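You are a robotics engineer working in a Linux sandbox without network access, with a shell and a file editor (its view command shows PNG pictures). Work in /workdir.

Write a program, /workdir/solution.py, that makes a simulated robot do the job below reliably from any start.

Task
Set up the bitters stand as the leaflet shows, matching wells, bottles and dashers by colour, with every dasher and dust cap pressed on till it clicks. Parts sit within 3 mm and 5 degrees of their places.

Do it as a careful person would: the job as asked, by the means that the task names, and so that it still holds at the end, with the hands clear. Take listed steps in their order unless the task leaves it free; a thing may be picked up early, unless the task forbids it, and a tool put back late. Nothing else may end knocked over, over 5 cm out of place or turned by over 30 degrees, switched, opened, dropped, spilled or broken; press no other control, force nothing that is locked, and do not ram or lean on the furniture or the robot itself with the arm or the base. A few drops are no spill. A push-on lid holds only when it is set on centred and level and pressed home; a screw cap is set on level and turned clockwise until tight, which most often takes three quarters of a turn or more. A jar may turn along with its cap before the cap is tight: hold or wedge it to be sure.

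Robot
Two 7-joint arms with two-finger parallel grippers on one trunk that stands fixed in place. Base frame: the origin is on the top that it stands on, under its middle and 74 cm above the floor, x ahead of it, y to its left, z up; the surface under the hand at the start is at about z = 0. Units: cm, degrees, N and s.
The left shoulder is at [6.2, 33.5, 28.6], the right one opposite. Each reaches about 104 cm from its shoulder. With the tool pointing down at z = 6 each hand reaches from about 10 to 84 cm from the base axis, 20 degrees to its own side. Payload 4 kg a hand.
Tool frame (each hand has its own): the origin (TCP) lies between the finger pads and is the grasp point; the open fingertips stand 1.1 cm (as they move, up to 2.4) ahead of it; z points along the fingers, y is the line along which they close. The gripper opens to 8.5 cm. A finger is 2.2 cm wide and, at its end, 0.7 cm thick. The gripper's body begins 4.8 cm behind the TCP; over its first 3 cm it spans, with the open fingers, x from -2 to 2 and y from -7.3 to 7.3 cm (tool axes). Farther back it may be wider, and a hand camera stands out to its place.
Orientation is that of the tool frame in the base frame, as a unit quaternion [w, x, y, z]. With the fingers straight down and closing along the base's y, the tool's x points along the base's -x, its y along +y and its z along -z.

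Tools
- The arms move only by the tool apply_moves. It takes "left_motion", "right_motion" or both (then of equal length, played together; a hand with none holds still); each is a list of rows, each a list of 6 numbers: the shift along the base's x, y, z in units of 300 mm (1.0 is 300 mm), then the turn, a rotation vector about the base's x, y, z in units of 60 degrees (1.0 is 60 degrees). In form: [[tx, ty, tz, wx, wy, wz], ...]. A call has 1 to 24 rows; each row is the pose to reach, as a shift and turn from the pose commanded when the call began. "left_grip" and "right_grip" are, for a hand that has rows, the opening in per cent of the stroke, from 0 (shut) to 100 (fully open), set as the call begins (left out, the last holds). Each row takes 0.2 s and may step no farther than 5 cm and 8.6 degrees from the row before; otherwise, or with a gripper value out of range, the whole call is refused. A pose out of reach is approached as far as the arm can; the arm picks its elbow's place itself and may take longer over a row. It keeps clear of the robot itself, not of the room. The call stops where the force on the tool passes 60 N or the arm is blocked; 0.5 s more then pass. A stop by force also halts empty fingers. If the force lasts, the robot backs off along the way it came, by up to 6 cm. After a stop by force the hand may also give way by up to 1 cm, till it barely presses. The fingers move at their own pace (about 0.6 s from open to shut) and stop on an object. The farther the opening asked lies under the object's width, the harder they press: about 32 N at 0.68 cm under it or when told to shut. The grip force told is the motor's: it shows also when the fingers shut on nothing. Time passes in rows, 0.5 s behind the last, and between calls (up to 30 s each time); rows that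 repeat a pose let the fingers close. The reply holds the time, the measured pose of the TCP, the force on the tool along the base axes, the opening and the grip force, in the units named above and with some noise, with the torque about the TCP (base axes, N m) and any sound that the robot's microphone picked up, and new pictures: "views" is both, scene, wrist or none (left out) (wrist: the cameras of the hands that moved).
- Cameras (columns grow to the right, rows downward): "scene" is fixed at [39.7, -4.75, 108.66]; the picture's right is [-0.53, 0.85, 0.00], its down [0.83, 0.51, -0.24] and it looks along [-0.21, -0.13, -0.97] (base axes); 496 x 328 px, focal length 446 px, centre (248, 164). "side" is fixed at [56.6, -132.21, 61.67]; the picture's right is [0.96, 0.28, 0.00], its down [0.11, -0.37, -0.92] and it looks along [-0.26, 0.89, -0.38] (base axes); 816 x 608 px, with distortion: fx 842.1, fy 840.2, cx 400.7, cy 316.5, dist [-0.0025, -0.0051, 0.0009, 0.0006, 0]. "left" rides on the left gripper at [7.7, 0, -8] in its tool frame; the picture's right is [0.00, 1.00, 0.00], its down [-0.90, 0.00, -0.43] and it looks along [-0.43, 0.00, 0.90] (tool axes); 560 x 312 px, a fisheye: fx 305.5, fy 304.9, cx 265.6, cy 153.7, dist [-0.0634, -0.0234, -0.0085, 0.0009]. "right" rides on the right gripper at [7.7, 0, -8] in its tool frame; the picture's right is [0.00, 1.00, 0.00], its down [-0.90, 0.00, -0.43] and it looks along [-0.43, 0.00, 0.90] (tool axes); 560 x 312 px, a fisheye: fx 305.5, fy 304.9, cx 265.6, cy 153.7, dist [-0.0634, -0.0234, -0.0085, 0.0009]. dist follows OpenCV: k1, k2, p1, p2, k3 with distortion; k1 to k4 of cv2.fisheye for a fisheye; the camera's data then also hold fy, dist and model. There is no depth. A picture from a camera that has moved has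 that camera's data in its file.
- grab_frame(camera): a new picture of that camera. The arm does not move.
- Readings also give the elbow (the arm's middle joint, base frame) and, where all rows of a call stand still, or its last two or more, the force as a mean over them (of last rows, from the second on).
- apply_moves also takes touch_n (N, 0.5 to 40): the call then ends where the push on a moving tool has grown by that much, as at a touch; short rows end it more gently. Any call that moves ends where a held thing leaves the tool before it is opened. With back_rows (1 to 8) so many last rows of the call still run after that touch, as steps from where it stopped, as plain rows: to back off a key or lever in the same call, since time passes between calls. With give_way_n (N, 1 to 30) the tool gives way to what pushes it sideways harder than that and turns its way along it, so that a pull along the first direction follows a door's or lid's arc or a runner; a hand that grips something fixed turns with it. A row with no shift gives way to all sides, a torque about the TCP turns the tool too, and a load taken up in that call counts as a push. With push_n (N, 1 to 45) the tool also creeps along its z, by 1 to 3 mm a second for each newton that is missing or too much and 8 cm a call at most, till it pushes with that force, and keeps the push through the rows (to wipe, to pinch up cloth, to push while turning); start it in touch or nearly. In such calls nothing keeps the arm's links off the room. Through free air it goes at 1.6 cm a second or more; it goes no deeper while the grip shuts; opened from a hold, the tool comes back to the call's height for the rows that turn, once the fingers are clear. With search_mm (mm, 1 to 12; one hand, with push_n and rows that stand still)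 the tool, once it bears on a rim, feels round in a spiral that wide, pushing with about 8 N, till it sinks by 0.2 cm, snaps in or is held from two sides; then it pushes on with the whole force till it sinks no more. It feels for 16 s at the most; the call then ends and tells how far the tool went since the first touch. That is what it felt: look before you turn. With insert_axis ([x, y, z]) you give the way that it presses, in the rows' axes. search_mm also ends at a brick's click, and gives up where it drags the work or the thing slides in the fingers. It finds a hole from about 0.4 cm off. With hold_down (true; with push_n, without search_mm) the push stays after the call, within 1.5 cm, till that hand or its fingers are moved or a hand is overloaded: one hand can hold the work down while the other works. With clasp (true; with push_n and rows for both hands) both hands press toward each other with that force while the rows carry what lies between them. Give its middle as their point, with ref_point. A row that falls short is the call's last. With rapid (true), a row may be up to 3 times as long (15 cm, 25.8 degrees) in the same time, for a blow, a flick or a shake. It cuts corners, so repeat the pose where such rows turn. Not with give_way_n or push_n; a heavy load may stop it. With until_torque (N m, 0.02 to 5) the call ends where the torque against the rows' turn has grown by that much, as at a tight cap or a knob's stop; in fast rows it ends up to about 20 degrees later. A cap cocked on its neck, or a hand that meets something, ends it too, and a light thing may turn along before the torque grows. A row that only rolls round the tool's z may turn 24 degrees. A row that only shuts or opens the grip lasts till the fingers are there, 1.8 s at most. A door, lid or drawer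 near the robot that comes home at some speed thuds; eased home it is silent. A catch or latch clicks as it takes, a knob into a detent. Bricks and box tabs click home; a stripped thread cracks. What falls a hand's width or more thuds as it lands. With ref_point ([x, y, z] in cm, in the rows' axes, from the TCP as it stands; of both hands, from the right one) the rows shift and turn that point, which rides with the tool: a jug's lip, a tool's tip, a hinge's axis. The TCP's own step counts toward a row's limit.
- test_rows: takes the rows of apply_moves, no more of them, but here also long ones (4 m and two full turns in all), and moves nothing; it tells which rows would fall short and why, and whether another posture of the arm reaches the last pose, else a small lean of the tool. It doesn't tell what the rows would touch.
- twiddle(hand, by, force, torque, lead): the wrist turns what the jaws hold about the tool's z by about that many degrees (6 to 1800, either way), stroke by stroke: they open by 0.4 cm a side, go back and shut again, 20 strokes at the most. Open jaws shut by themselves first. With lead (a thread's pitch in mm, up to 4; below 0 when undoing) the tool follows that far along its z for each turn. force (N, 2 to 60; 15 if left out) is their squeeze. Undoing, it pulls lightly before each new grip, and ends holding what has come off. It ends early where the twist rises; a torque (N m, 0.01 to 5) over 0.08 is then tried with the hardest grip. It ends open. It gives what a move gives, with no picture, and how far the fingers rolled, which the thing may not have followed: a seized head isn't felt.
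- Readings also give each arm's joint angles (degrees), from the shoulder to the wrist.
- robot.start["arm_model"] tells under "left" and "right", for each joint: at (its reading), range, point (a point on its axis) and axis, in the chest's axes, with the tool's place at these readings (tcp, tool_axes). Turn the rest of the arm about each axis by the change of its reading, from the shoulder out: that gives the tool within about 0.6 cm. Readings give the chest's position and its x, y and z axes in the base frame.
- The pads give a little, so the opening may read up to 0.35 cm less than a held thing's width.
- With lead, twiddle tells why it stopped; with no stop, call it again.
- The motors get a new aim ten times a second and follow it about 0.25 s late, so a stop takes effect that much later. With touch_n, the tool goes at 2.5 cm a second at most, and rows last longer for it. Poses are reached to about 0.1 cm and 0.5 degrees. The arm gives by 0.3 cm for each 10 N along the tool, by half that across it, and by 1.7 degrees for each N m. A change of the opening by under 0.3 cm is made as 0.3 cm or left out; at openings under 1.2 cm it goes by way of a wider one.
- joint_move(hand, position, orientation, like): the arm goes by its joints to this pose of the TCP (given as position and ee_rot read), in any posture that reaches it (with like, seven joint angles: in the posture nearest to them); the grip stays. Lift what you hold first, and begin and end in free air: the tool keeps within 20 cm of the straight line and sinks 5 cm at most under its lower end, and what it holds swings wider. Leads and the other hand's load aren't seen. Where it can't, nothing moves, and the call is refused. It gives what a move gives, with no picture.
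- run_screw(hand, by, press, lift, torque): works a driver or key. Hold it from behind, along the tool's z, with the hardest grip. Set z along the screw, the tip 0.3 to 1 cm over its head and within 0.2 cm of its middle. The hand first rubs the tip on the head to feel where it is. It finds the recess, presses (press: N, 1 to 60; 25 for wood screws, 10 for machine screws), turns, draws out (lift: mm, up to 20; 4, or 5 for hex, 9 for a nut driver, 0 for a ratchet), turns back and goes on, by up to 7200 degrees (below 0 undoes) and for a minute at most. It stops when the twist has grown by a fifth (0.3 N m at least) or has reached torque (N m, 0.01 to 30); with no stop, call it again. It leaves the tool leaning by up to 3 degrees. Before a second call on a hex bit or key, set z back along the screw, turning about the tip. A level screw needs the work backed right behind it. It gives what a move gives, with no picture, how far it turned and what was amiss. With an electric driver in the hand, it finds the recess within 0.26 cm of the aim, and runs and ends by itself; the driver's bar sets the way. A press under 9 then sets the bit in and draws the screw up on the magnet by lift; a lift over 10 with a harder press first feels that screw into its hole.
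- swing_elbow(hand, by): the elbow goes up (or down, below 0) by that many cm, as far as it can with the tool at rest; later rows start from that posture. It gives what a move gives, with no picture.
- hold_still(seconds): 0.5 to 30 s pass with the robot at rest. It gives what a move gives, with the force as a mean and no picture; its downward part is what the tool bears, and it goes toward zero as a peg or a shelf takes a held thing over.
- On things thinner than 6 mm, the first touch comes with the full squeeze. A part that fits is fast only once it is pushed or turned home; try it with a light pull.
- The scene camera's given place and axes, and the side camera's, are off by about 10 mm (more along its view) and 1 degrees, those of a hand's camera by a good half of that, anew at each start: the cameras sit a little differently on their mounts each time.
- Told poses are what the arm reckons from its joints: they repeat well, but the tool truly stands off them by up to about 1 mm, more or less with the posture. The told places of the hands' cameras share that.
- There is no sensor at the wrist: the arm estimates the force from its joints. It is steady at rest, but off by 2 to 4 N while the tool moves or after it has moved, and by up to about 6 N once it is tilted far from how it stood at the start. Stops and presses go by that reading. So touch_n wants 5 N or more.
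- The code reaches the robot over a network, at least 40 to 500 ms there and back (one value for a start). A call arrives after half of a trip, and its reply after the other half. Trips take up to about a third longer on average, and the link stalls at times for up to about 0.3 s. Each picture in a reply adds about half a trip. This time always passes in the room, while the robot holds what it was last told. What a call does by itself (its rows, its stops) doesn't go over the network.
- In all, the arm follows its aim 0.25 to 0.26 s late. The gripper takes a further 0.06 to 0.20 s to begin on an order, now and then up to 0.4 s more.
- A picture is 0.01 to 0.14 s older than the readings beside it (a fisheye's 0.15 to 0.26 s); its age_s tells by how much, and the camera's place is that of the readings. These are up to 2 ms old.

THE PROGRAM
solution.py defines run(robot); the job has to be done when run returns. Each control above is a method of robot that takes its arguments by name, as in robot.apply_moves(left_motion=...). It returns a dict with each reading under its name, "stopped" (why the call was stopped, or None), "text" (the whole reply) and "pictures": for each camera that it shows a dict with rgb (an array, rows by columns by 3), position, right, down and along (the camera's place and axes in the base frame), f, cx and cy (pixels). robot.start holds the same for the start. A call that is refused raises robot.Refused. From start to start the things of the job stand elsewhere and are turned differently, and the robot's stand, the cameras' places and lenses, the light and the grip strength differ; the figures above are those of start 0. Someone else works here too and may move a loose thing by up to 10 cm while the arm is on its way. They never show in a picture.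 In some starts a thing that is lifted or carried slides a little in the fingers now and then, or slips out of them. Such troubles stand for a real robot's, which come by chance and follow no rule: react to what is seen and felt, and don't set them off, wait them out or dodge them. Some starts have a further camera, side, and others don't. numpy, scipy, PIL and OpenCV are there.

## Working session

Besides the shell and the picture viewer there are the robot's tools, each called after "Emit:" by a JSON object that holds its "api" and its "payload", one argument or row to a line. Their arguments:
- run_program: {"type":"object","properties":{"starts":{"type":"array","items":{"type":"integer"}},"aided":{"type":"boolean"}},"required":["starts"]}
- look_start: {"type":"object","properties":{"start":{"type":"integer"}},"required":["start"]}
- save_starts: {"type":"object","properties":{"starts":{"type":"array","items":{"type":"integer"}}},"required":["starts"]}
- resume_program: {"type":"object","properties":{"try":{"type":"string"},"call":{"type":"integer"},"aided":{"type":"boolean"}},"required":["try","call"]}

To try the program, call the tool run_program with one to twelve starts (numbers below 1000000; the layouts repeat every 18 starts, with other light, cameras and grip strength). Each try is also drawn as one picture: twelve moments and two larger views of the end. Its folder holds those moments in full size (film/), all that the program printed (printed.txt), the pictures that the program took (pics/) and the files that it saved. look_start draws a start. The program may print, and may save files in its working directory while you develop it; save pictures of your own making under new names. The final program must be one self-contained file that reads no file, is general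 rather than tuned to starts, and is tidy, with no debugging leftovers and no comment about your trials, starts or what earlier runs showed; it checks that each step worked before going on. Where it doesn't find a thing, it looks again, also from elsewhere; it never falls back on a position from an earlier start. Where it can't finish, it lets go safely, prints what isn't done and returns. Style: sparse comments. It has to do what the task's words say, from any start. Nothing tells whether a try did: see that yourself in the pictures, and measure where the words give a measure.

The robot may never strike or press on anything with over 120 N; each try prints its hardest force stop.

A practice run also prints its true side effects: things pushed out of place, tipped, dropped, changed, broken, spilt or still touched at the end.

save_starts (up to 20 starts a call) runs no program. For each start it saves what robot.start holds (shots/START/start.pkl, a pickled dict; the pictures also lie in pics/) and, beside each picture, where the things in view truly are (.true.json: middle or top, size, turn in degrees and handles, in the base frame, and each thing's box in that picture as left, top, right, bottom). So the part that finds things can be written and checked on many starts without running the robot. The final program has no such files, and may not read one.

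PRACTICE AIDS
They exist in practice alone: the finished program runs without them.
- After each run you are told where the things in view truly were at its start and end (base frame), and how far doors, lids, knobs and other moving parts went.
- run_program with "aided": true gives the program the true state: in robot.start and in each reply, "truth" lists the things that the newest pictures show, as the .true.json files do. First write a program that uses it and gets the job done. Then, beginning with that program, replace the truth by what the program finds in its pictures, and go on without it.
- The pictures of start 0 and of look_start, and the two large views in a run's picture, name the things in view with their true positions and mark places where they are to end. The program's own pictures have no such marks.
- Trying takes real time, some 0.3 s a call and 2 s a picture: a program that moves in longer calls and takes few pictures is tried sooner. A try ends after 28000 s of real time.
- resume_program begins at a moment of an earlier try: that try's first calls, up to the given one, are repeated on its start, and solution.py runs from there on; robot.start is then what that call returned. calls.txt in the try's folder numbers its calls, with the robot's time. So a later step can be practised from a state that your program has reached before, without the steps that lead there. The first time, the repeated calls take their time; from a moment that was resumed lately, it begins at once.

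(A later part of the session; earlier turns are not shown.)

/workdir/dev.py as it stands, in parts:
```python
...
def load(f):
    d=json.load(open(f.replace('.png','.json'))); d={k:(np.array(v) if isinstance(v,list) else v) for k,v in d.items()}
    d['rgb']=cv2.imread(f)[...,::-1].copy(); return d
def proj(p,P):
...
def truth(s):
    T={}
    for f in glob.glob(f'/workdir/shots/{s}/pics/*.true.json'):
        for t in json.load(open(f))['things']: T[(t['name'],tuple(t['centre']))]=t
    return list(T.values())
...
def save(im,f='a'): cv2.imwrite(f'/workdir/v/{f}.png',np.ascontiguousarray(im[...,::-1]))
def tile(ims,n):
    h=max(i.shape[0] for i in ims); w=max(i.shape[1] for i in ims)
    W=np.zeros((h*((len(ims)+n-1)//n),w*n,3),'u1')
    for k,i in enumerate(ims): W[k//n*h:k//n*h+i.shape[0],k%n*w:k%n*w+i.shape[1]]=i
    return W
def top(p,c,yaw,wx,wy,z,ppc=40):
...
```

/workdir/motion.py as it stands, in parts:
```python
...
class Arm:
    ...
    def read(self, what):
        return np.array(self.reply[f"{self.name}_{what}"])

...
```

View /workdir/v/a.png

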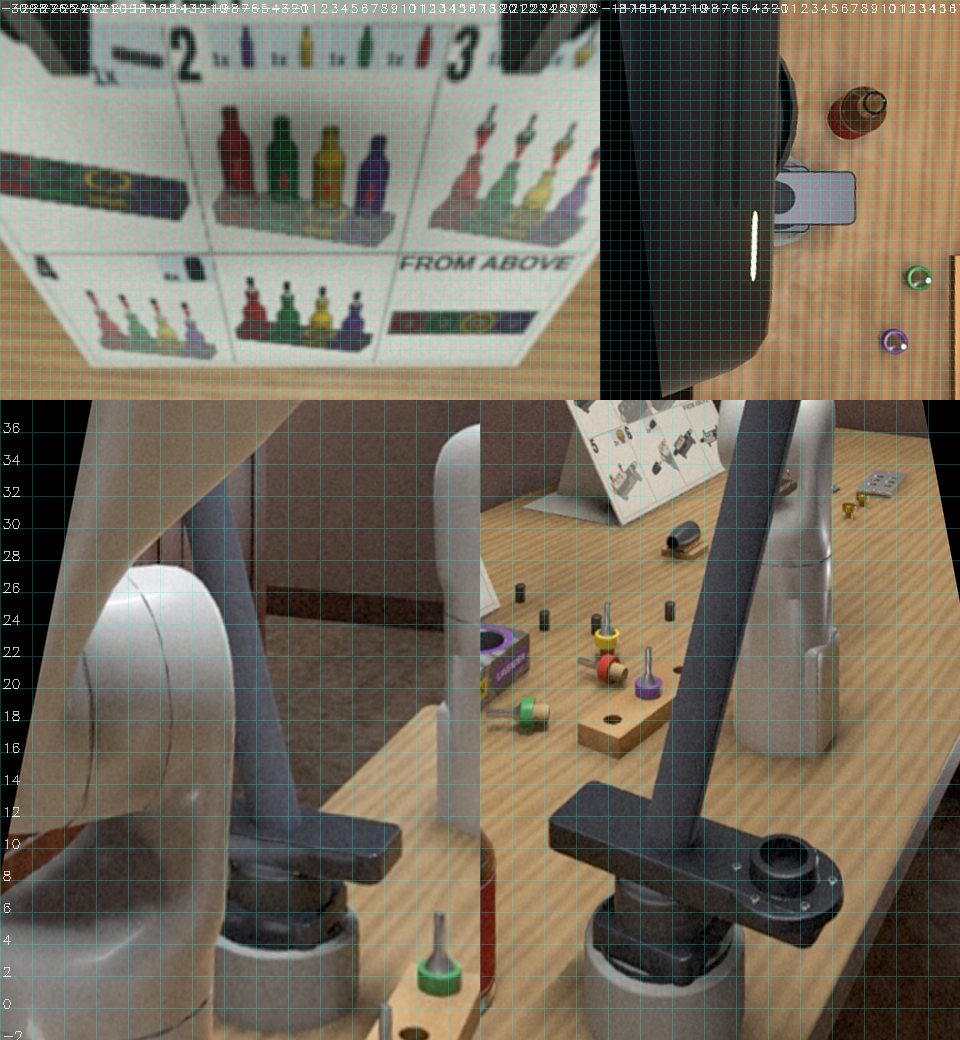

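```bash
cd /workdir && ls && cat dev.py && cat motion.py && cat rec.py && cat solution.py
```

```text
__pycache__
dev.py
exp.py
motion.py
pics
rec.py
runs
shots
solution.py
start0
v
import numpy as np, json, cv2, pickle, glob
from scipy.spatial.transform import Rotation as Ro
np.set_printoptions(precision=3,suppress=True,linewidth=200)
def load(f):
    d=json.load(open(f.replace('.png','.json'))); d={k:(np.array(v) if isinstance(v,list) else v) for k,v in d.items()}
    d['rgb']=cv2.imread(f)[...,::-1].copy(); return d
def proj(p,P):
    P=np.asarray(P,float)-p['position']; x,y,z=P@p['right'],P@p['down'],P@p['along']
    k=p.get('dist')
    if p.get('model')=='fisheye':
        r=np.hypot(x,y)+1e-9; t=np.arctan2(r,z); t2=t*t; s=t*(1+t2*(k[0]+t2*(k[1]+t2*(k[2]+t2*k[3]))))/r; a,b=x*s,y*s
    else:
        a,b=x/z,y/z
        if k is not None:
            r=a*a+b*b; s=1+r*(k[0]+r*(k[1]+r*k[4])); a,b=a*s+2*k[2]*a*b+k[3]*(r+2*a*a),b*s+k[2]*(r+2*b*b)+2*k[3]*a*b
    return np.stack([p['cx']+p['f']*a,p['cy']+p.get('fy',p['f'])*b],-1)
def truth(s):
    T={}
    for f in glob.glob(f'/workdir/shots/{s}/pics/*.true.json'):
        for t in json.load(open(f))['things']: T[(t['name'],tuple(t['centre']))]=t
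    return list(T.values())
def plane(p,c,w,z0,z1,ppc=60,grid=1):
    "picture resampled on the vertical plane through c facing the camera"
    d=np.array(c[:2])-p['position'][:2]; d/=np.linalg.norm(d); u=np.array([d[1],-d[0],0])
    U,Z=np.meshgrid(np.arange(-w,w,1/ppc),np.arange(z1,z0,-1/ppc))
    uv=proj(p,np.array([c[0],c[1],0])+U[...,None]*u+Z[...,None]*np.array([0,0,1.])).astype('f4')
    im=cv2.remap(p['rgb'],uv[...,0],uv[...,1],cv2.INTER_CUBIC)
    im=(255*(im/255.)**0.7).astype('u1'); o=im.copy()
    for z in np.arange(np.ceil(z0),z1,grid):
        y=int((z1-z)*ppc); cv2.line(o,(0,y),(im.shape[1],y),(0,255,255),1); cv2.putText(im,'%g'%z,(2,y),0,.45,(255,255,255),1)
    for x in np.arange(-np.floor(w),w,grid): cv2.line(o,(int((x+w)*ppc),0),(int((x+w)*ppc),im.shape[0]),(0,255,255),1)
    return cv2.addWeighted(im,.75,o,.25,0)
def save(im,f='a'): cv2.imwrite(f'/workdir/v/{f}.png',np.ascontiguousarray(im[...,::-1]))
def tile(ims,n):
    h=max(i.shape[0] for i in ims); w=max(i.shape[1] for i in ims)
    W=np.zeros((h*((len(ims)+n-1)//n),w*n,3),'u1')
    for k,i in enumerate(ims): W[k//n*h:k//n*h+i.shape[0],k%n*w:k%n*w+i.shape[1]]=i
    return W
def top(p,c,yaw,wx,wy,z,ppc=40):
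    u=np.array([np.cos(np.radians(yaw)),np.sin(np.radians(yaw)),0]); v=np.array([-u[1],u[0],0])
    U,V=np.meshgrid(np.arange(-wx,wx,1/ppc),np.arange(wy,-wy,-1/ppc))
    uv=proj(p,np.array([c[0],c[1],z])+U[...,None]*u+V[...,None]*v).astype('f4')
    im=cv2.remap(p['rgb'],uv[...,0],uv[...,1],cv2.INTER_CUBIC); o=im.copy()
    for x in np.arange(-np.floor(wx),wx,1): cv2.line(o,(int((x+wx)*ppc),0),(int((x+wx)*ppc),im.shape[0]),(0,255,255),1); cv2.putText(im,'%g'%x,(int((x+wx)*ppc),12),0,.4,(255,255,255),1)
    for y in np.arange(-np.floor(wy),wy,1): cv2.line(o,(0,int((y+wy)*ppc)),(im.shape[1],int((y+wy)*ppc)),(0,255,255),1)
    return cv2.addWeighted(im,.8,o,.2,0)
import numpy as np
from scipy.spatial.transform import Rotation

UP = np.array([0.0, 0.0, 1.0])
STROKE = 8.5


class Trouble(Exception):
    """A step did not work."""


def unit(v):
    return v / np.linalg.norm(v, axis=-1, keepdims=True)


def heading(deg):
    a = np.radians(deg)
    return np.stack([np.cos(a), np.sin(a), 0 * a], -1)


def bearing(v):
    return np.degrees(np.arctan2(v[..., 1], v[..., 0]))


def attitude(yaw, tilt):
    """Tool axes as columns. A positive tilt raises the camera's side."""
    yaw, tilt = np.broadcast_arrays(yaw, np.radians(tilt))
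    h, c, s = heading(yaw), np.cos(tilt)[..., None], np.sin(tilt)[..., None]
    return np.stack([s * UP - c * h, np.cross(UP, h), -s * h - c * UP], -1)


def rotvec(matrix):
    return Rotation.from_matrix(matrix).as_rotvec(degrees=True)


def rotation(vec):
    return Rotation.from_rotvec(vec, degrees=True).as_matrix()


def between(poses, step=4.4, turn=7.5):
    """Poses (x, y, z, yaw, tilt) along a chain of straight legs, without the first."""
    out = []
    for a, b in zip(poses[:-1], poses[1:]):
        d = b - a
        n = int(np.ceil(max(np.linalg.norm(d[:3]) / step, np.linalg.norm(d[3:]) / turn, 1e-6)))
        out += [a + d * (i + 1) / n for i in range(n)]
    return np.array(out)


class Arm:
    def __init__(self, robot, name):
        self.robot, self.name = robot, name
        self.reply = robot.start
        model = robot.start["arm_model"][name]
        points = np.array(model["point"]) @ np.array(robot.start["chest axes"]) + robot.start["chest position"]
        self.shoulder = points[1]
        self.upper = np.linalg.norm(points[3] - points[1])
        self.fore = np.linalg.norm(points[5] - points[3])
        self.hand = np.linalg.norm(np.subtract(model["tcp"], model["point"][5]))
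        self.sense = -np.sign(np.dot(model["axis"][6], model["tool_axes"][2]))
        self.side = np.sign(self.shoulder[1])
        self.heard = ""
        self.sync()

    def read(self, what):
        return np.array(self.reply[f"{self.name}_{what}"])

    @property
    def tcp(self):
        return self.read("position")

    @property
    def axes(self):
        return Rotation.from_quat(np.roll(self.read("ee_rot"), -1)).as_matrix()

    @property
    def opening(self):
        return float(self.read("opening"))

    def sync(self):
        """Take the measured pose for the commanded one."""
        self.aim, self.aim_axes = self.tcp, self.axes
        yaw = bearing(self.axes[:, 1]) - 90
        tilt = np.degrees(np.arctan2(self.axes[2, 0], -self.axes[2, 2]))
        self.pose = np.r_[self.tcp, yaw, tilt]
        wound = self.azimuth(self.pose) + 180 + self.sense * self.read("joint angles")[6]
        self.pose[3] += 360 * np.round((wound - yaw) / 360)

    def wrist(self, poses):
        return poses[..., :3] - self.hand * attitude(poses[..., 3], poses[..., 4])[..., 2]

    def azimuth(self, poses):
        return bearing(self.wrist(poses) - self.shoulder)

    def unwound(self, poses):
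        """The same poses with the yaw that the last joint can turn to."""
        poses = np.array(poses, float)
        azimuth = self.azimuth(poses)
        poses[..., 3] = azimuth + (poses[..., 3] - azimuth) % 360
        return poses

    def elbow(self, poses):
        span = self.wrist(poses) - self.shoulder
        d = np.linalg.norm(span, axis=-1, keepdims=True)
        along = (self.upper ** 2 - self.fore ** 2 + d ** 2) / (2 * d)
        out = np.sqrt(np.maximum(self.upper ** 2 - along ** 2, 0))
        return self.shoulder + along * span / d + out * unit(UP - span * span[..., 2:] / d ** 2)

    def rows(self, poses):
        turns = rotvec(attitude(poses[:, 3], poses[:, 4]) @ self.aim_axes.T)
        return np.c_[(poses[:, :3] - self.aim) / 30, turns / 60].tolist()

    def send(self, poses, grip=None, **options):
        if grip is not None:
            options[f"{self.name}_grip"] = float(np.clip(grip / STROKE * 100, 0, 100))
        self.reply = self.robot.apply_moves(**{f"{self.name}_motion": self.rows(poses)}, **options)
        self.pose = poses[-1].copy()
        self.aim, self.aim_axes = self.pose[:3].copy(), attitude(*self.pose[3:])
        if self.reply["stopped"] or np.linalg.norm(self.tcp - self.aim) > 1:
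            self.sync()
            raise Trouble(f"the {self.name} arm was stopped: {self.reply['stopped']}")
        self.aim += 0.3 * (self.tcp - self.aim)
        self.aim_axes = rotation(0.3 * rotvec(self.axes @ self.aim_axes.T)) @ self.aim_axes

    def move(self, *poses, step=4.4, grip=None, rest=0):
        path = between([self.pose, *poses], step)
        path = np.vstack([path] + [path[-1]] * rest)
        for part in np.array_split(path, int(np.ceil(len(path) / 22))):
            self.send(part, grip)
            grip = None
import pickle, time, numpy as np
class Rec:
    "dev wrapper: records all calls"
    def __init__(s,robot): s.r=robot; s.start=robot.start; s.Refused=robot.Refused; s.log=[]; s.n=0
    def __getattr__(s,name):
        f=getattr(s.r,name)
        def g(**k):
            t=time.time(); r=f(**k); s.n+=1
            s.log.append(dict(n=s.n,call=name,args=k,dt=time.time()-t,reply={a:b for a,b in r.items() if a!='pictures'},pics={c:{a:b for a,b in p.items() if a!='rgb'} for c,p in r.get('pictures',{}).items()}))
            return r
        return g
    def dump(s): pickle.dump(dict(start={a:b for a,b in s.start.items() if a!='pictures'},log=s.log),open('rec.pkl','wb'))
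import sys, pickle; sys.path.insert(0,'/workdir')
from motion import *
from rec import Rec
np.set_printoptions(precision=1,suppress=True,linewidth=200)
def run(robot):
    arms={n:Arm(robot,n) for n in ('left','right')}
    def mirrored(a,p):
        p=np.array(p,float); p[1]*=a.side; p[3]*=a.side; return a.unwound(p)
    for a in arms.values(): a.move(np.r_[a.pose[:2],37,a.pose[3:]])
    def show(a,tag): print(tag,a.name[0],a.pose.round(0),a.read('joint angles'),a.read('elbow'),a.elbow(a.pose).round(0),a.reply['t'])
    def jm(a,p):
        q=Rotation.from_matrix(attitude(*p[3:])).as_quat(); az=a.azimuth(p); e=a.elbow(p); w=a.wrist(p); h=heading(az)
        ang=lambda v: np.degrees(np.arctan2(v@h,v[2]))
        q2=ang(e-a.shoulder); q4=ang(w-e)%360-q2
        like=[a.sense*az,q2,0,q4,0,180-q2-q4,a.sense*(p[3]-az-180)]
        try: a.reply=robot.joint_move(hand=a.name,position=list(p[:3]),orientation=list(np.roll(q,1)),like=[float(x) for x in like])
        except robot.Refused as e: print('refused',p,e); return
        a.sync(); show(a,'jm'); print('   ',np.array(like),(a.tcp-p[:3])*10,a.reply['text'].split('\n')[-1][:100])
    jm(arms['left'],mirrored(arms['left'],(12,60,42,260,0)))
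    a=arms['right']
    for p in [(46,22,36,90,0),(46,22,36,330,0),(20,20,36,180,0),(15,30,36,180,0),(15,-25,36,180,0),(62,0,36,180,0),(10,0,36,90,0)]:
        jm(a,mirrored(a,p))
```

View /workdir/start0/pics/000_scene.png

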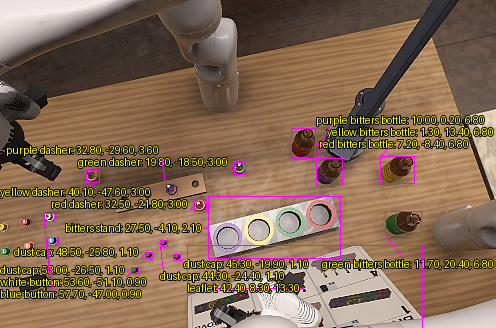

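View /workdir/start0/pics/000_side.png

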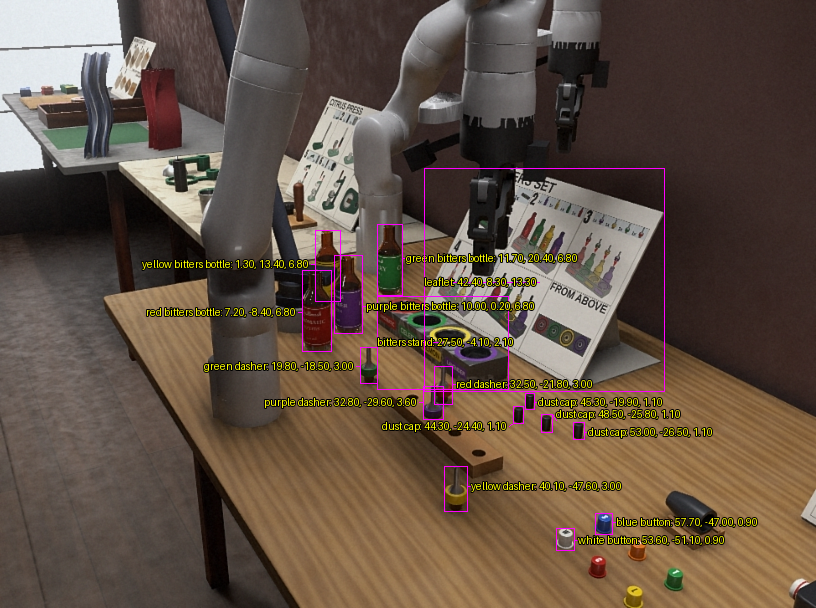

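```bash
cd /workdir && cat > /tmp/l.py <<'E'
from dev import *
for s in range(18):
    T=truth(s)
    o=[]
    for t in T:
        n=t['name']; c=t['centre']
        if 'button' in n: continue
        n=n.replace('bitters ','').replace('dust ','')
        n=''.join(w[0] for w in n.split()) if len(n.split())>1 else n
        o.append('%s(%.0f,%.0f%s%s)'%(n,c[0],c[1],',z%.1f'%c[2] if n.endswith('d') and len(n)==2 else '', ',a%.0f'%t.get('yaw',t.get('turn',0)) if n in('stand','leaflet') else ''))
    print(s,' '.join(sorted(o)))
print(T[0])
E
python3 -c "
import sys; sys.path.insert(0,'/workdir'); exec(open('/tmp/l.py').read())"; ls runs runs/008_start17 runs/008_start17/pics | head -80
```

```text
0 cap(44,-24) cap(45,-20) cap(48,-26) cap(53,-26) gb(12,20) gd(20,-18,z3.0) leaflet(42,8,a-42) pb(10,0) pd(33,-30,z3.6) rb(7,-8) rd(32,-22,z3.0) stand(28,-4,a-44) yb(1,13) yd(40,-48,z3.0)
1 cap(28,-36) cap(41,-19) cap(44,-22) cap(49,-18) gb(26,32) gd(28,-9,z3.0) leaflet(58,14,a-83) nozzle(36,-49) nr(36,-50) pb(28,24) pd(17,-8,z3.6) rb(15,10) rd(26,-16,z3.0) stand(36,4,a-88) yb(16,19) yd(8,-21,z3.0)
2 cap(27,-16) cap(33,-29) cap(41,-20) cap(43,-31) gb(36,24) gd(25,-8,z3.0) leaflet(59,-6,a-85) nozzle(36,-59) nr(36,-60) pb(24,16) pd(16,-13,z3.0) rb(28,6) rd(9,-21,z3.0) stand(40,-2,a90) yb(15,20) yd(16,-33,z3.0)
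3 cap(37,-27) cap(39,-37) cap(42,-19) cap(51,-23) db(22,-27) gb(27,33) gd(21,-10,z3.0) leaflet(58,3,a-95) nozzle(36,-59) pb(39,20) pd(16,-18,z3.0) rb(13,13) rd(29,-23,z3.0) stand(32,-3,a-88) yb(8,24) yd(30,-35,z1.3)
4 cap(28,-13) cap(33,-10) cap(43,-33) cap(45,-19) gb(23,21) gd(11,7,z3.0) leaflet(59,4,a-92) nozzle(36,-49) nr(36,-50) pb(30,14) pd(28,-3,z3.0) rb(18,7) rd(16,-19,z3.0) stand(42,1,a93) yb(27,42) yd(28,-28,z3.0)
5 cap(30,-16) cap(36,-22) cap(41,-22) cap(48,-20) db(22,-17) gb(33,45) gd(29,-7,z3.0) leaflet(59,8,a-85) nozzle(36,-49) pb(27,16) pd(31,-0,z3.0) rb(16,30) rd(12,-11,z3.0) stand(39,5,a-88) yb(24,38) yd(13,-21,z3.0)
6 cap(28,-19) cap(32,-11) cap(36,-15) cap(45,-18) db(22,-12) gb(44,36) gd(29,-3,z3.0) leaflet(54,6,a-86) nozzle(36,-44) pb(33,36) pd(9,-0,z3.0) rb(23,29) rd(35,-22,z3.0) stand(37,10,a-89) yb(16,34) yd(5,-16,z3.0)
7 cap(29,-24) cap(39,-14) cap(44,-19) cap(51,-16) db(22,-17) gb(31,35) gd(16,-8,z3.0) leaflet(50,15,a-91) nozzle(36,-49) pb(27,19) pd(13,-15,z3.0) rb(9,9) rd(22,-20,z3.6) stand(32,-3,a-94) yb(21,31) yd(14,-28,z1.3)
8 cap(36,-28) cap(38,-38) cap(42,-29) cap(45,-33) db(24,-30) gb(33,30) gd(25,-4,z3.0) leaflet(61,-8,a-92) nozzle(36,-59) pb(34,17) pd(22,-15,z3.0) rb(18,12) rd(18,-26,z3.0) stand(36,-9,a-102) yb(18,35) yd(28,-46,z1.3)
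9 cap(32,-5) cap(33,-20) cap(45,-19) cap(46,-9) db(22,-12) gb(32,48) gd(27,17,z3.0) leaflet(60,14,a-89) pb(20,21) pd(20,5,z3.0) rb(35,39) rd(12,-3,z3.0) stand(42,12,a85) yb(19,51) yd(38,-12,z3.0)
10 cap(58,-11) cap(64,-1) cap(68,11) cap(71,19) db(47,-5) gb(13,-8) gd(55,-15,z3.0) leaflet(42,28,a11) pb(15,-0) pd(43,-15,z1.4) rb(26,-12) rd(50,-5,z3.6) stand(41,7,a-8) yb(8,-17) yd(64,-9,z3.0)
11 cap(24,-17) cap(24,-31) cap(32,-32) cap(42,-43) gb(30,22) gd(24,-12,z3.0) leaflet(56,-0,a-92) nozzle(31,-59) nr(31,-60) pb(21,4) pd(16,-25,z3.6) rb(13,4) rd(4,-18,z3.0) stand(34,-10,a-98) yb(17,31) yd(22,-44,z3.0)
12 cap(27,-49) cap(33,-42) cap(39,-40) cap(46,-45) db(18,-32) gb(40,22) gd(28,-21,z1.4) leaflet(56,-20,a-90) pb(26,5) pd(19,-29,z3.6) rb(12,6) rd(26,-33,z1.4) stand(36,-16,a-84) yb(12,18) yd(29,-38,z3.0)
13 cap(22,-17) cap(33,-20) cap(37,-21) cap(39,-17) gb(30,38) gd(10,1,z3.6) leaflet(61,3,a-93) nozzle(36,-49) nr(36,-50) pb(29,16) pd(20,-10,z3.0) rb(25,28) rd(11,-11,z3.6) stand(41,4,a-92) yb(15,28) yd(23,-35,z3.0)
14 cap(24,-4) cap(26,-13) cap(36,-11) cap(36,-20) db(15,-12) gb(32,39) gd(10,5,z3.0) leaflet(49,16,a-85) nozzle(31,-44) pb(13,23) pd(16,-10,z3.6) rb(3,18) rd(15,-15,z3.6) stand(32,12,a89) yb(23,42) yd(16,-29,z1.3)
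15 cap(32,-28) cap(32,-34) cap(37,-25) cap(43,-36) gb(42,18) gd(16,-12,z3.0) leaflet(61,-10,a-87) nozzle(36,-59) nr(36,-60) pb(35,17) pd(24,-20,z3.6) rb(13,9) rd(5,-25,z3.0) stand(38,-6,a-71) yb(8,23) yd(18,-25,z3.0)
16 cap(26,-34) cap(33,-16) cap(38,-19) cap(48,-29) gb(24,28) gd(26,2,z3.0) leaflet(59,0,a-90) nozzle(36,-49) nr(36,-50) pb(17,12) pd(12,-2,z3.0) rb(10,22) rd(22,-20,z3.6) stand(37,3,a-74) yb(29,37) yd(13,-28,z3.0)
17 cap(54,-2) cap(71,-3) cap(72,9) cap(76,1) db(60,-10) gb(11,5) gd(50,-3,z1.3) leaflet(46,28,a0) pb(25,10) pd(56,-3,z1.3) rb(28,-24) rd(75,-5,z3.0) stand(47,5,a4) yb(6,-16) yd(68,-9,z3.6)
{'name': 'bitters stand', 'centre': [47.4, 5.0, 2.1], 'size': [29.6, 7.4, 4.2], 'yaw': 4.0, 'tilt': 0, 'foot_top_z': [0.0, 4.2], 'box': [87, 13, 200, 239]}
runs:
002_start9
003_start9
004_start9
005_start9
006_start9
007_start9
008_start17
009_start9
010_start9

runs/008_start17:
calls.txt
film
film.png
pics
printed.txt
solution.py

runs/008_start17/pics:
000_left.json
000_left.png
000_right.json
000_right.png
000_scene.json
000_scene.png
000_side.json
000_side.png
008_right.json
008_right.png
010_right.json
010_right.png
013_right.json
013_right.png
015_right.json
015_right.png
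018_right.json
018_right.png
022_left.json
022_left.png
024_left.json
024_left.png
027_left.json
027_left.png
029_left.json
029_left.png
032_left.json
032_left.png
037_right.json
037_right.png
039_right.json
039_right.png
042_right.json
042_right.png
044_right.json
044_right.png
047_right.json
047_right.png
055_left.json
055_left.png
057_left.json
057_left.png
060_left.json
060_left.png
062_left.json
062_left.png
065_left.json
065_left.png
```

```bash
cd /workdir && python3 - <<'E'
from dev import *
ims=[cv2.imread(glob.glob(f'shots/{s}/pics/*scene.png')[0])[...,::-1] for s in range(18)]
save(tile(ims[:9],3)); save(tile(ims[9:],3),'b')
E
```

```text
(no output)
```

View /workdir/v/a.png

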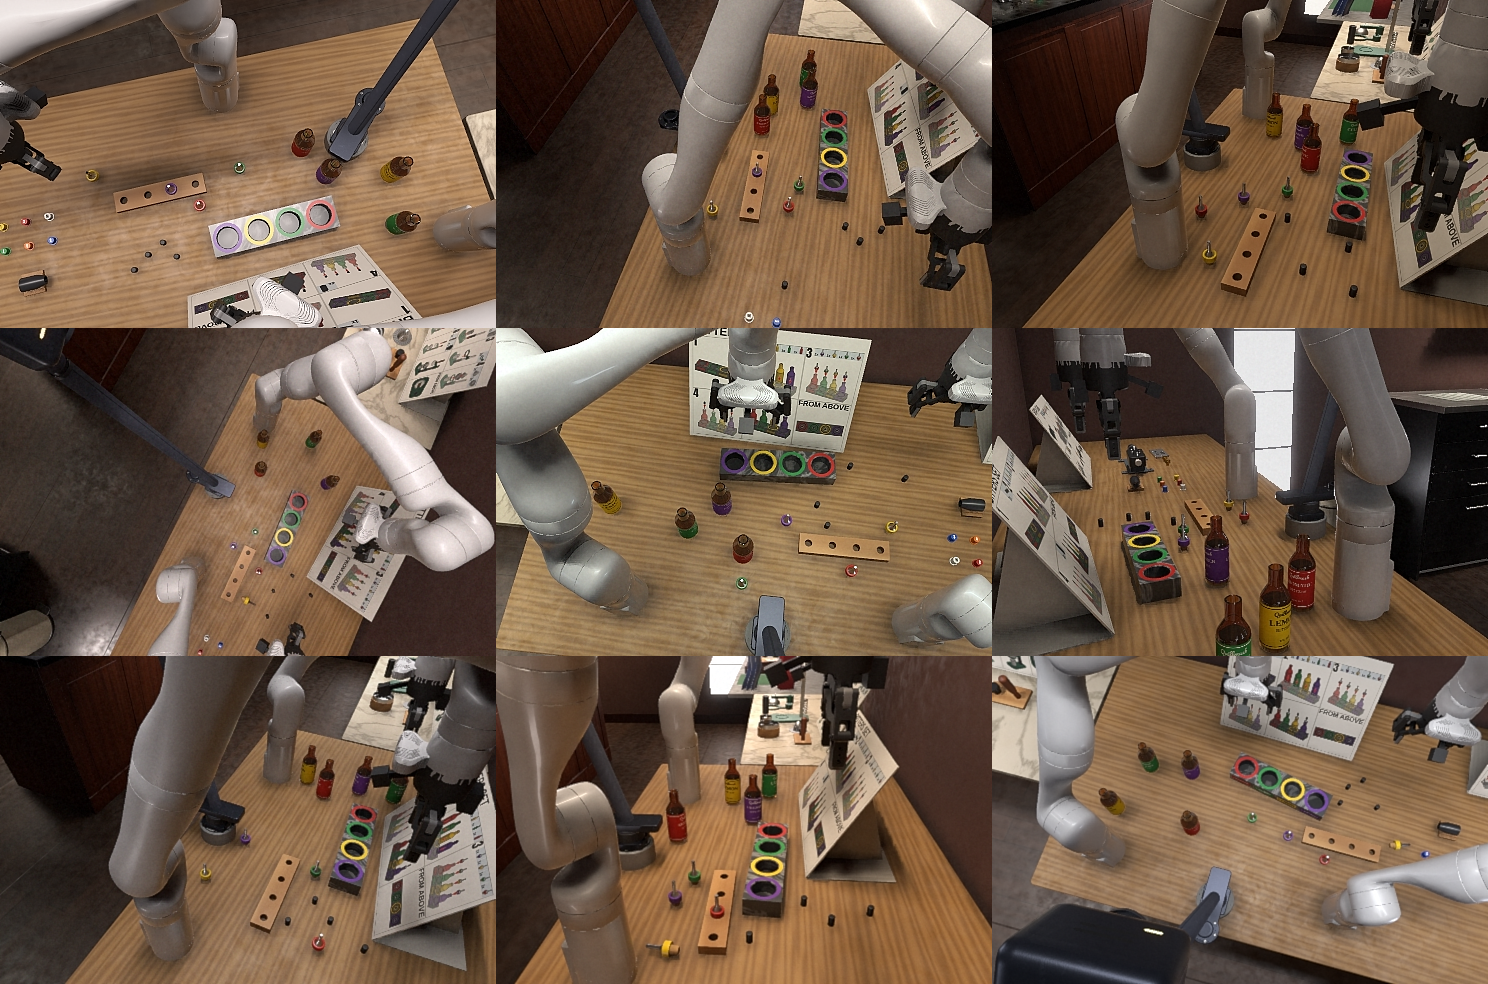

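View /workdir/v/b.png

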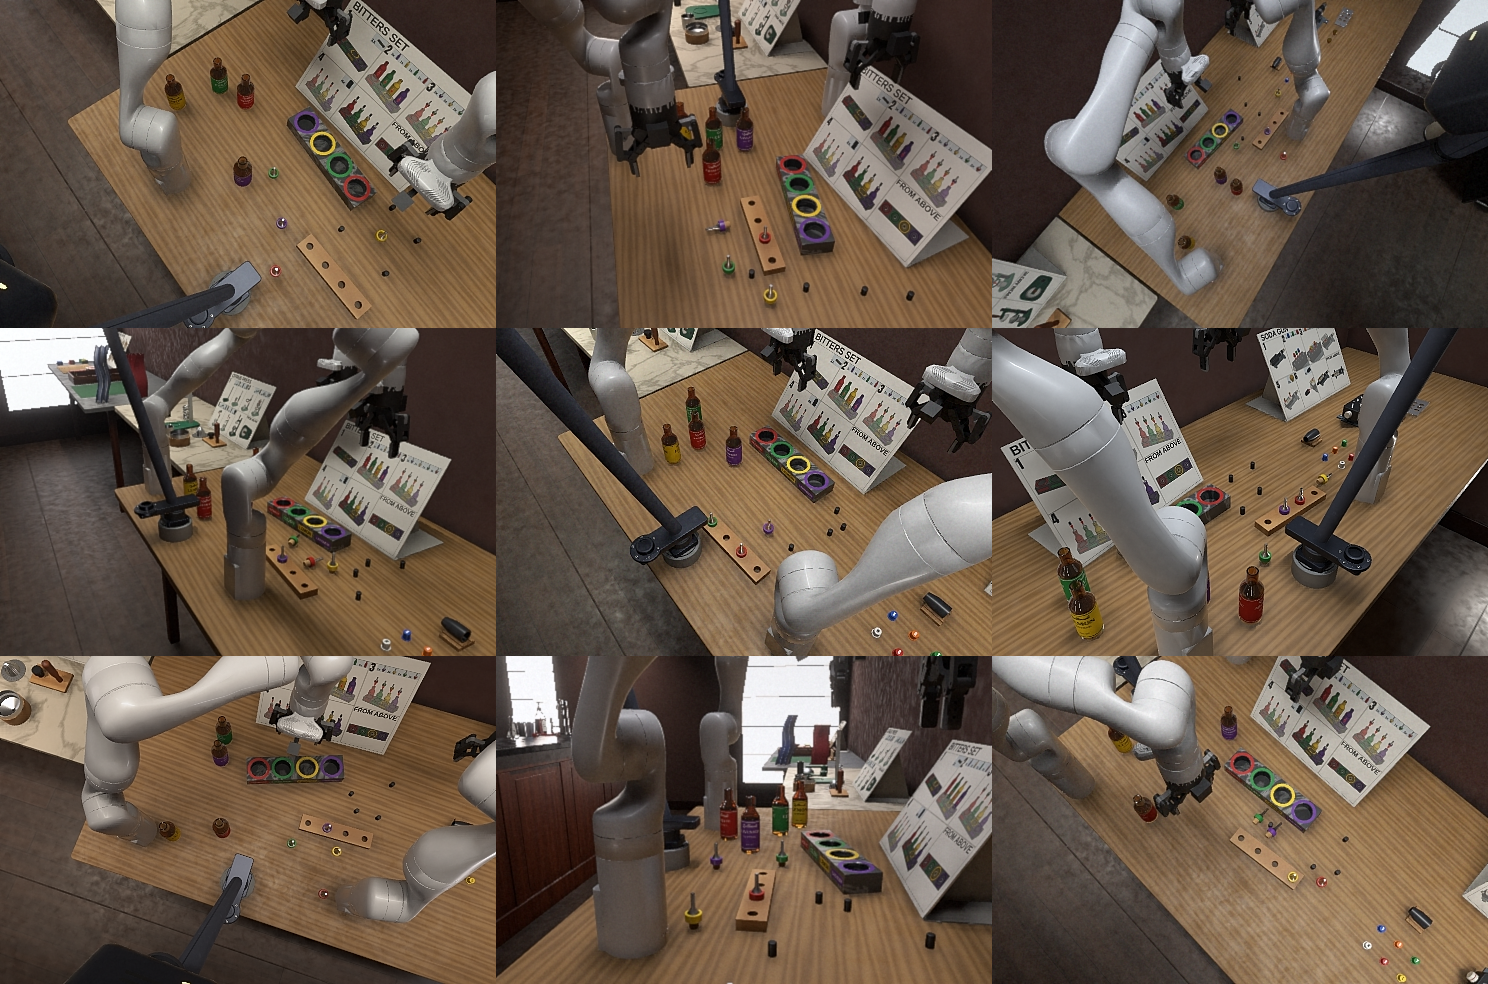

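```bash
cd /workdir && python3 - <<'E'
from dev import *
st=pickle.load(open('shots/0/start.pkl','rb'))
for n in ('left','right'):
    m=st['arm_model'][n]; print(n,m['range'],m['at'])
ims=[]
for s in range(18):
    T=truth(s); L=[t for t in T if t['name']=='leaflet'][0]; S=[t for t in T if t['name']=='bitters stand'][0]
    st=pickle.load(open(f'shots/{s}/start.pkl','rb'))
    print(s,L['size'],L['yaw'],st['left_position'],st['right_position'],[t['yaw'] for t in T if 'bottle' in t['name']])
    p=load(glob.glob(f'shots/{s}/pics/*scene.png')[0])
    wy={0:-45,10:0,17:0}.get(s,-90)
    im=top(p,L['centre'],wy,70,40,0,ppc=3.5) if 0 else None
    u=np.array([np.cos(np.radians(wy)),np.sin(np.radians(wy)),0]); v=np.array([-u[1],u[0],0]); ppc=3
    U,V=np.meshgrid(np.arange(-60,60,1/ppc),np.arange(35,-35,-1/ppc))
    uv=proj(p,np.array([*L['centre'][:2],0])+U[...,None]*u+V[...,None]*v).astype('f4')
    im=cv2.remap(p['rgb'],uv[...,0],uv[...,1],cv2.INTER_LINEAR)
    for y in (0,10,20,30): cv2.line(im,(0,(35-y)*ppc),(360,(35-y)*ppc),(0,255,255),1)
    cv2.putText(im,str(s),(3,200),0,.6,(255,255,255),2); ims.append(im)
save(tile(ims,4))
E
```

```text
left [[-175.0, 175.0], [-126.0, 126.0], [-175.0, 175.0], [2.0, 145.0], [-175.0, 175.0], [-117.0, 117.0], [-175.0, 175.0]] [18.04, 32.59, -41.13, 59.4, 20.84, 94.49, 127.34]
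right [[-175.0, 175.0], [-126.0, 126.0], [-175.0, 175.0], [2.0, 145.0], [-175.0, 175.0], [-117.0, 117.0], [-175.0, 175.0]] [24.88, 15.03, 58.14, 91.88, -12.91, 80.26, -145.47]
0 [42.0, 19.3, 26.5] -42.0 [45.97, 1.46, 36.06] [42.61, -46.0, 32.68] [-96.0, 31.0, 135.0, -137.0]
1 [42.0, 19.3, 26.5] -83.0 [53.61, 8.88, 28.77] [49.24, -36.18, 25.73] [122.0, 2.0, -1.0, -34.0]
2 [42.0, 19.3, 26.5] -85.0 [45.84, 3.71, 36.02] [46.88, -37.72, 28.73] [19.0, -39.0, 63.0, 35.0]
3 [42.0, 19.3, 26.5] -95.0 [45.94, 2.69, 36.05] [41.91, -34.53, 25.92] [125.0, 97.0, -171.0, -46.0]
4 [42.0, 19.3, 26.5] -92.0 [36.75, 8.02, 32.56] [45.27, -30.06, 27.38] [58.0, -77.0, 47.0, 83.0]
5 [42.0, 19.3, 26.5] -85.0 [44.63, 10.86, 27.11] [50.29, -20.56, 26.45] [-131.0, -107.0, -70.0, 5.0]
6 [42.0, 19.3, 26.5] -86.0 [40.18, 22.32, 29.54] [44.41, -11.99, 30.04] [-174.0, -38.0, 12.0, 9.0]
7 [42.0, 19.3, 26.5] -91.0 [44.61, 11.02, 30.0] [40.02, -22.61, 35.48] [-8.0, -18.0, 70.0, 111.0]
8 [42.0, 19.3, 26.5] -92.0 [45.86, 2.97, 24.97] [41.14, -35.59, 33.69] [101.0, -2.0, -16.0, 136.0]
9 [42.0, 19.3, 26.5] -89.0 [49.63, 31.46, 29.14] [36.66, -8.24, 32.56] [-104.0, 88.0, -134.0, -5.0]
10 [42.0, 19.3, 26.5] 11.0 [41.45, 19.91, 34.25] [48.23, -25.17, 27.75] [8.0, -126.0, 73.0, 12.0]
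11 [42.0, 19.3, 26.5] -92.0 [36.92, -6.93, 34.87] [40.31, -41.06, 33.12] [23.0, 0.0, 131.0, 12.0]
12 [42.0, 19.3, 26.5] -90.0 [54.09, -5.52, 31.35] [37.41, -39.39, 33.2] [-86.0, -61.0, 106.0, 4.0]
13 [42.0, 19.3, 26.5] -93.0 [44.55, 11.27, 25.4] [47.49, -26.45, 31.24] [-90.0, -137.0, 150.0, -171.0]
14 [42.0, 19.3, 26.5] -85.0 [40.12, 22.51, 29.95] [43.54, -14.82, 31.75] [31.0, -139.0, -53.0, 136.0]
15 [42.0, 19.3, 26.5] -87.0 [37.39, -4.08, 28.24] [44.65, -46.98, 26.18] [33.0, -30.0, -79.0, -88.0]
16 [42.0, 19.3, 26.5] -90.0 [36.39, 9.58, 35.08] [46.48, -28.12, 31.69] [52.0, -8.0, -92.0, -87.0]
17 [42.0, 19.3, 26.5] 0.0 [41.03, 20.84, 28.03] [42.63, -17.17, 30.69] [-80.0, 90.0, -166.0, 126.0]
```

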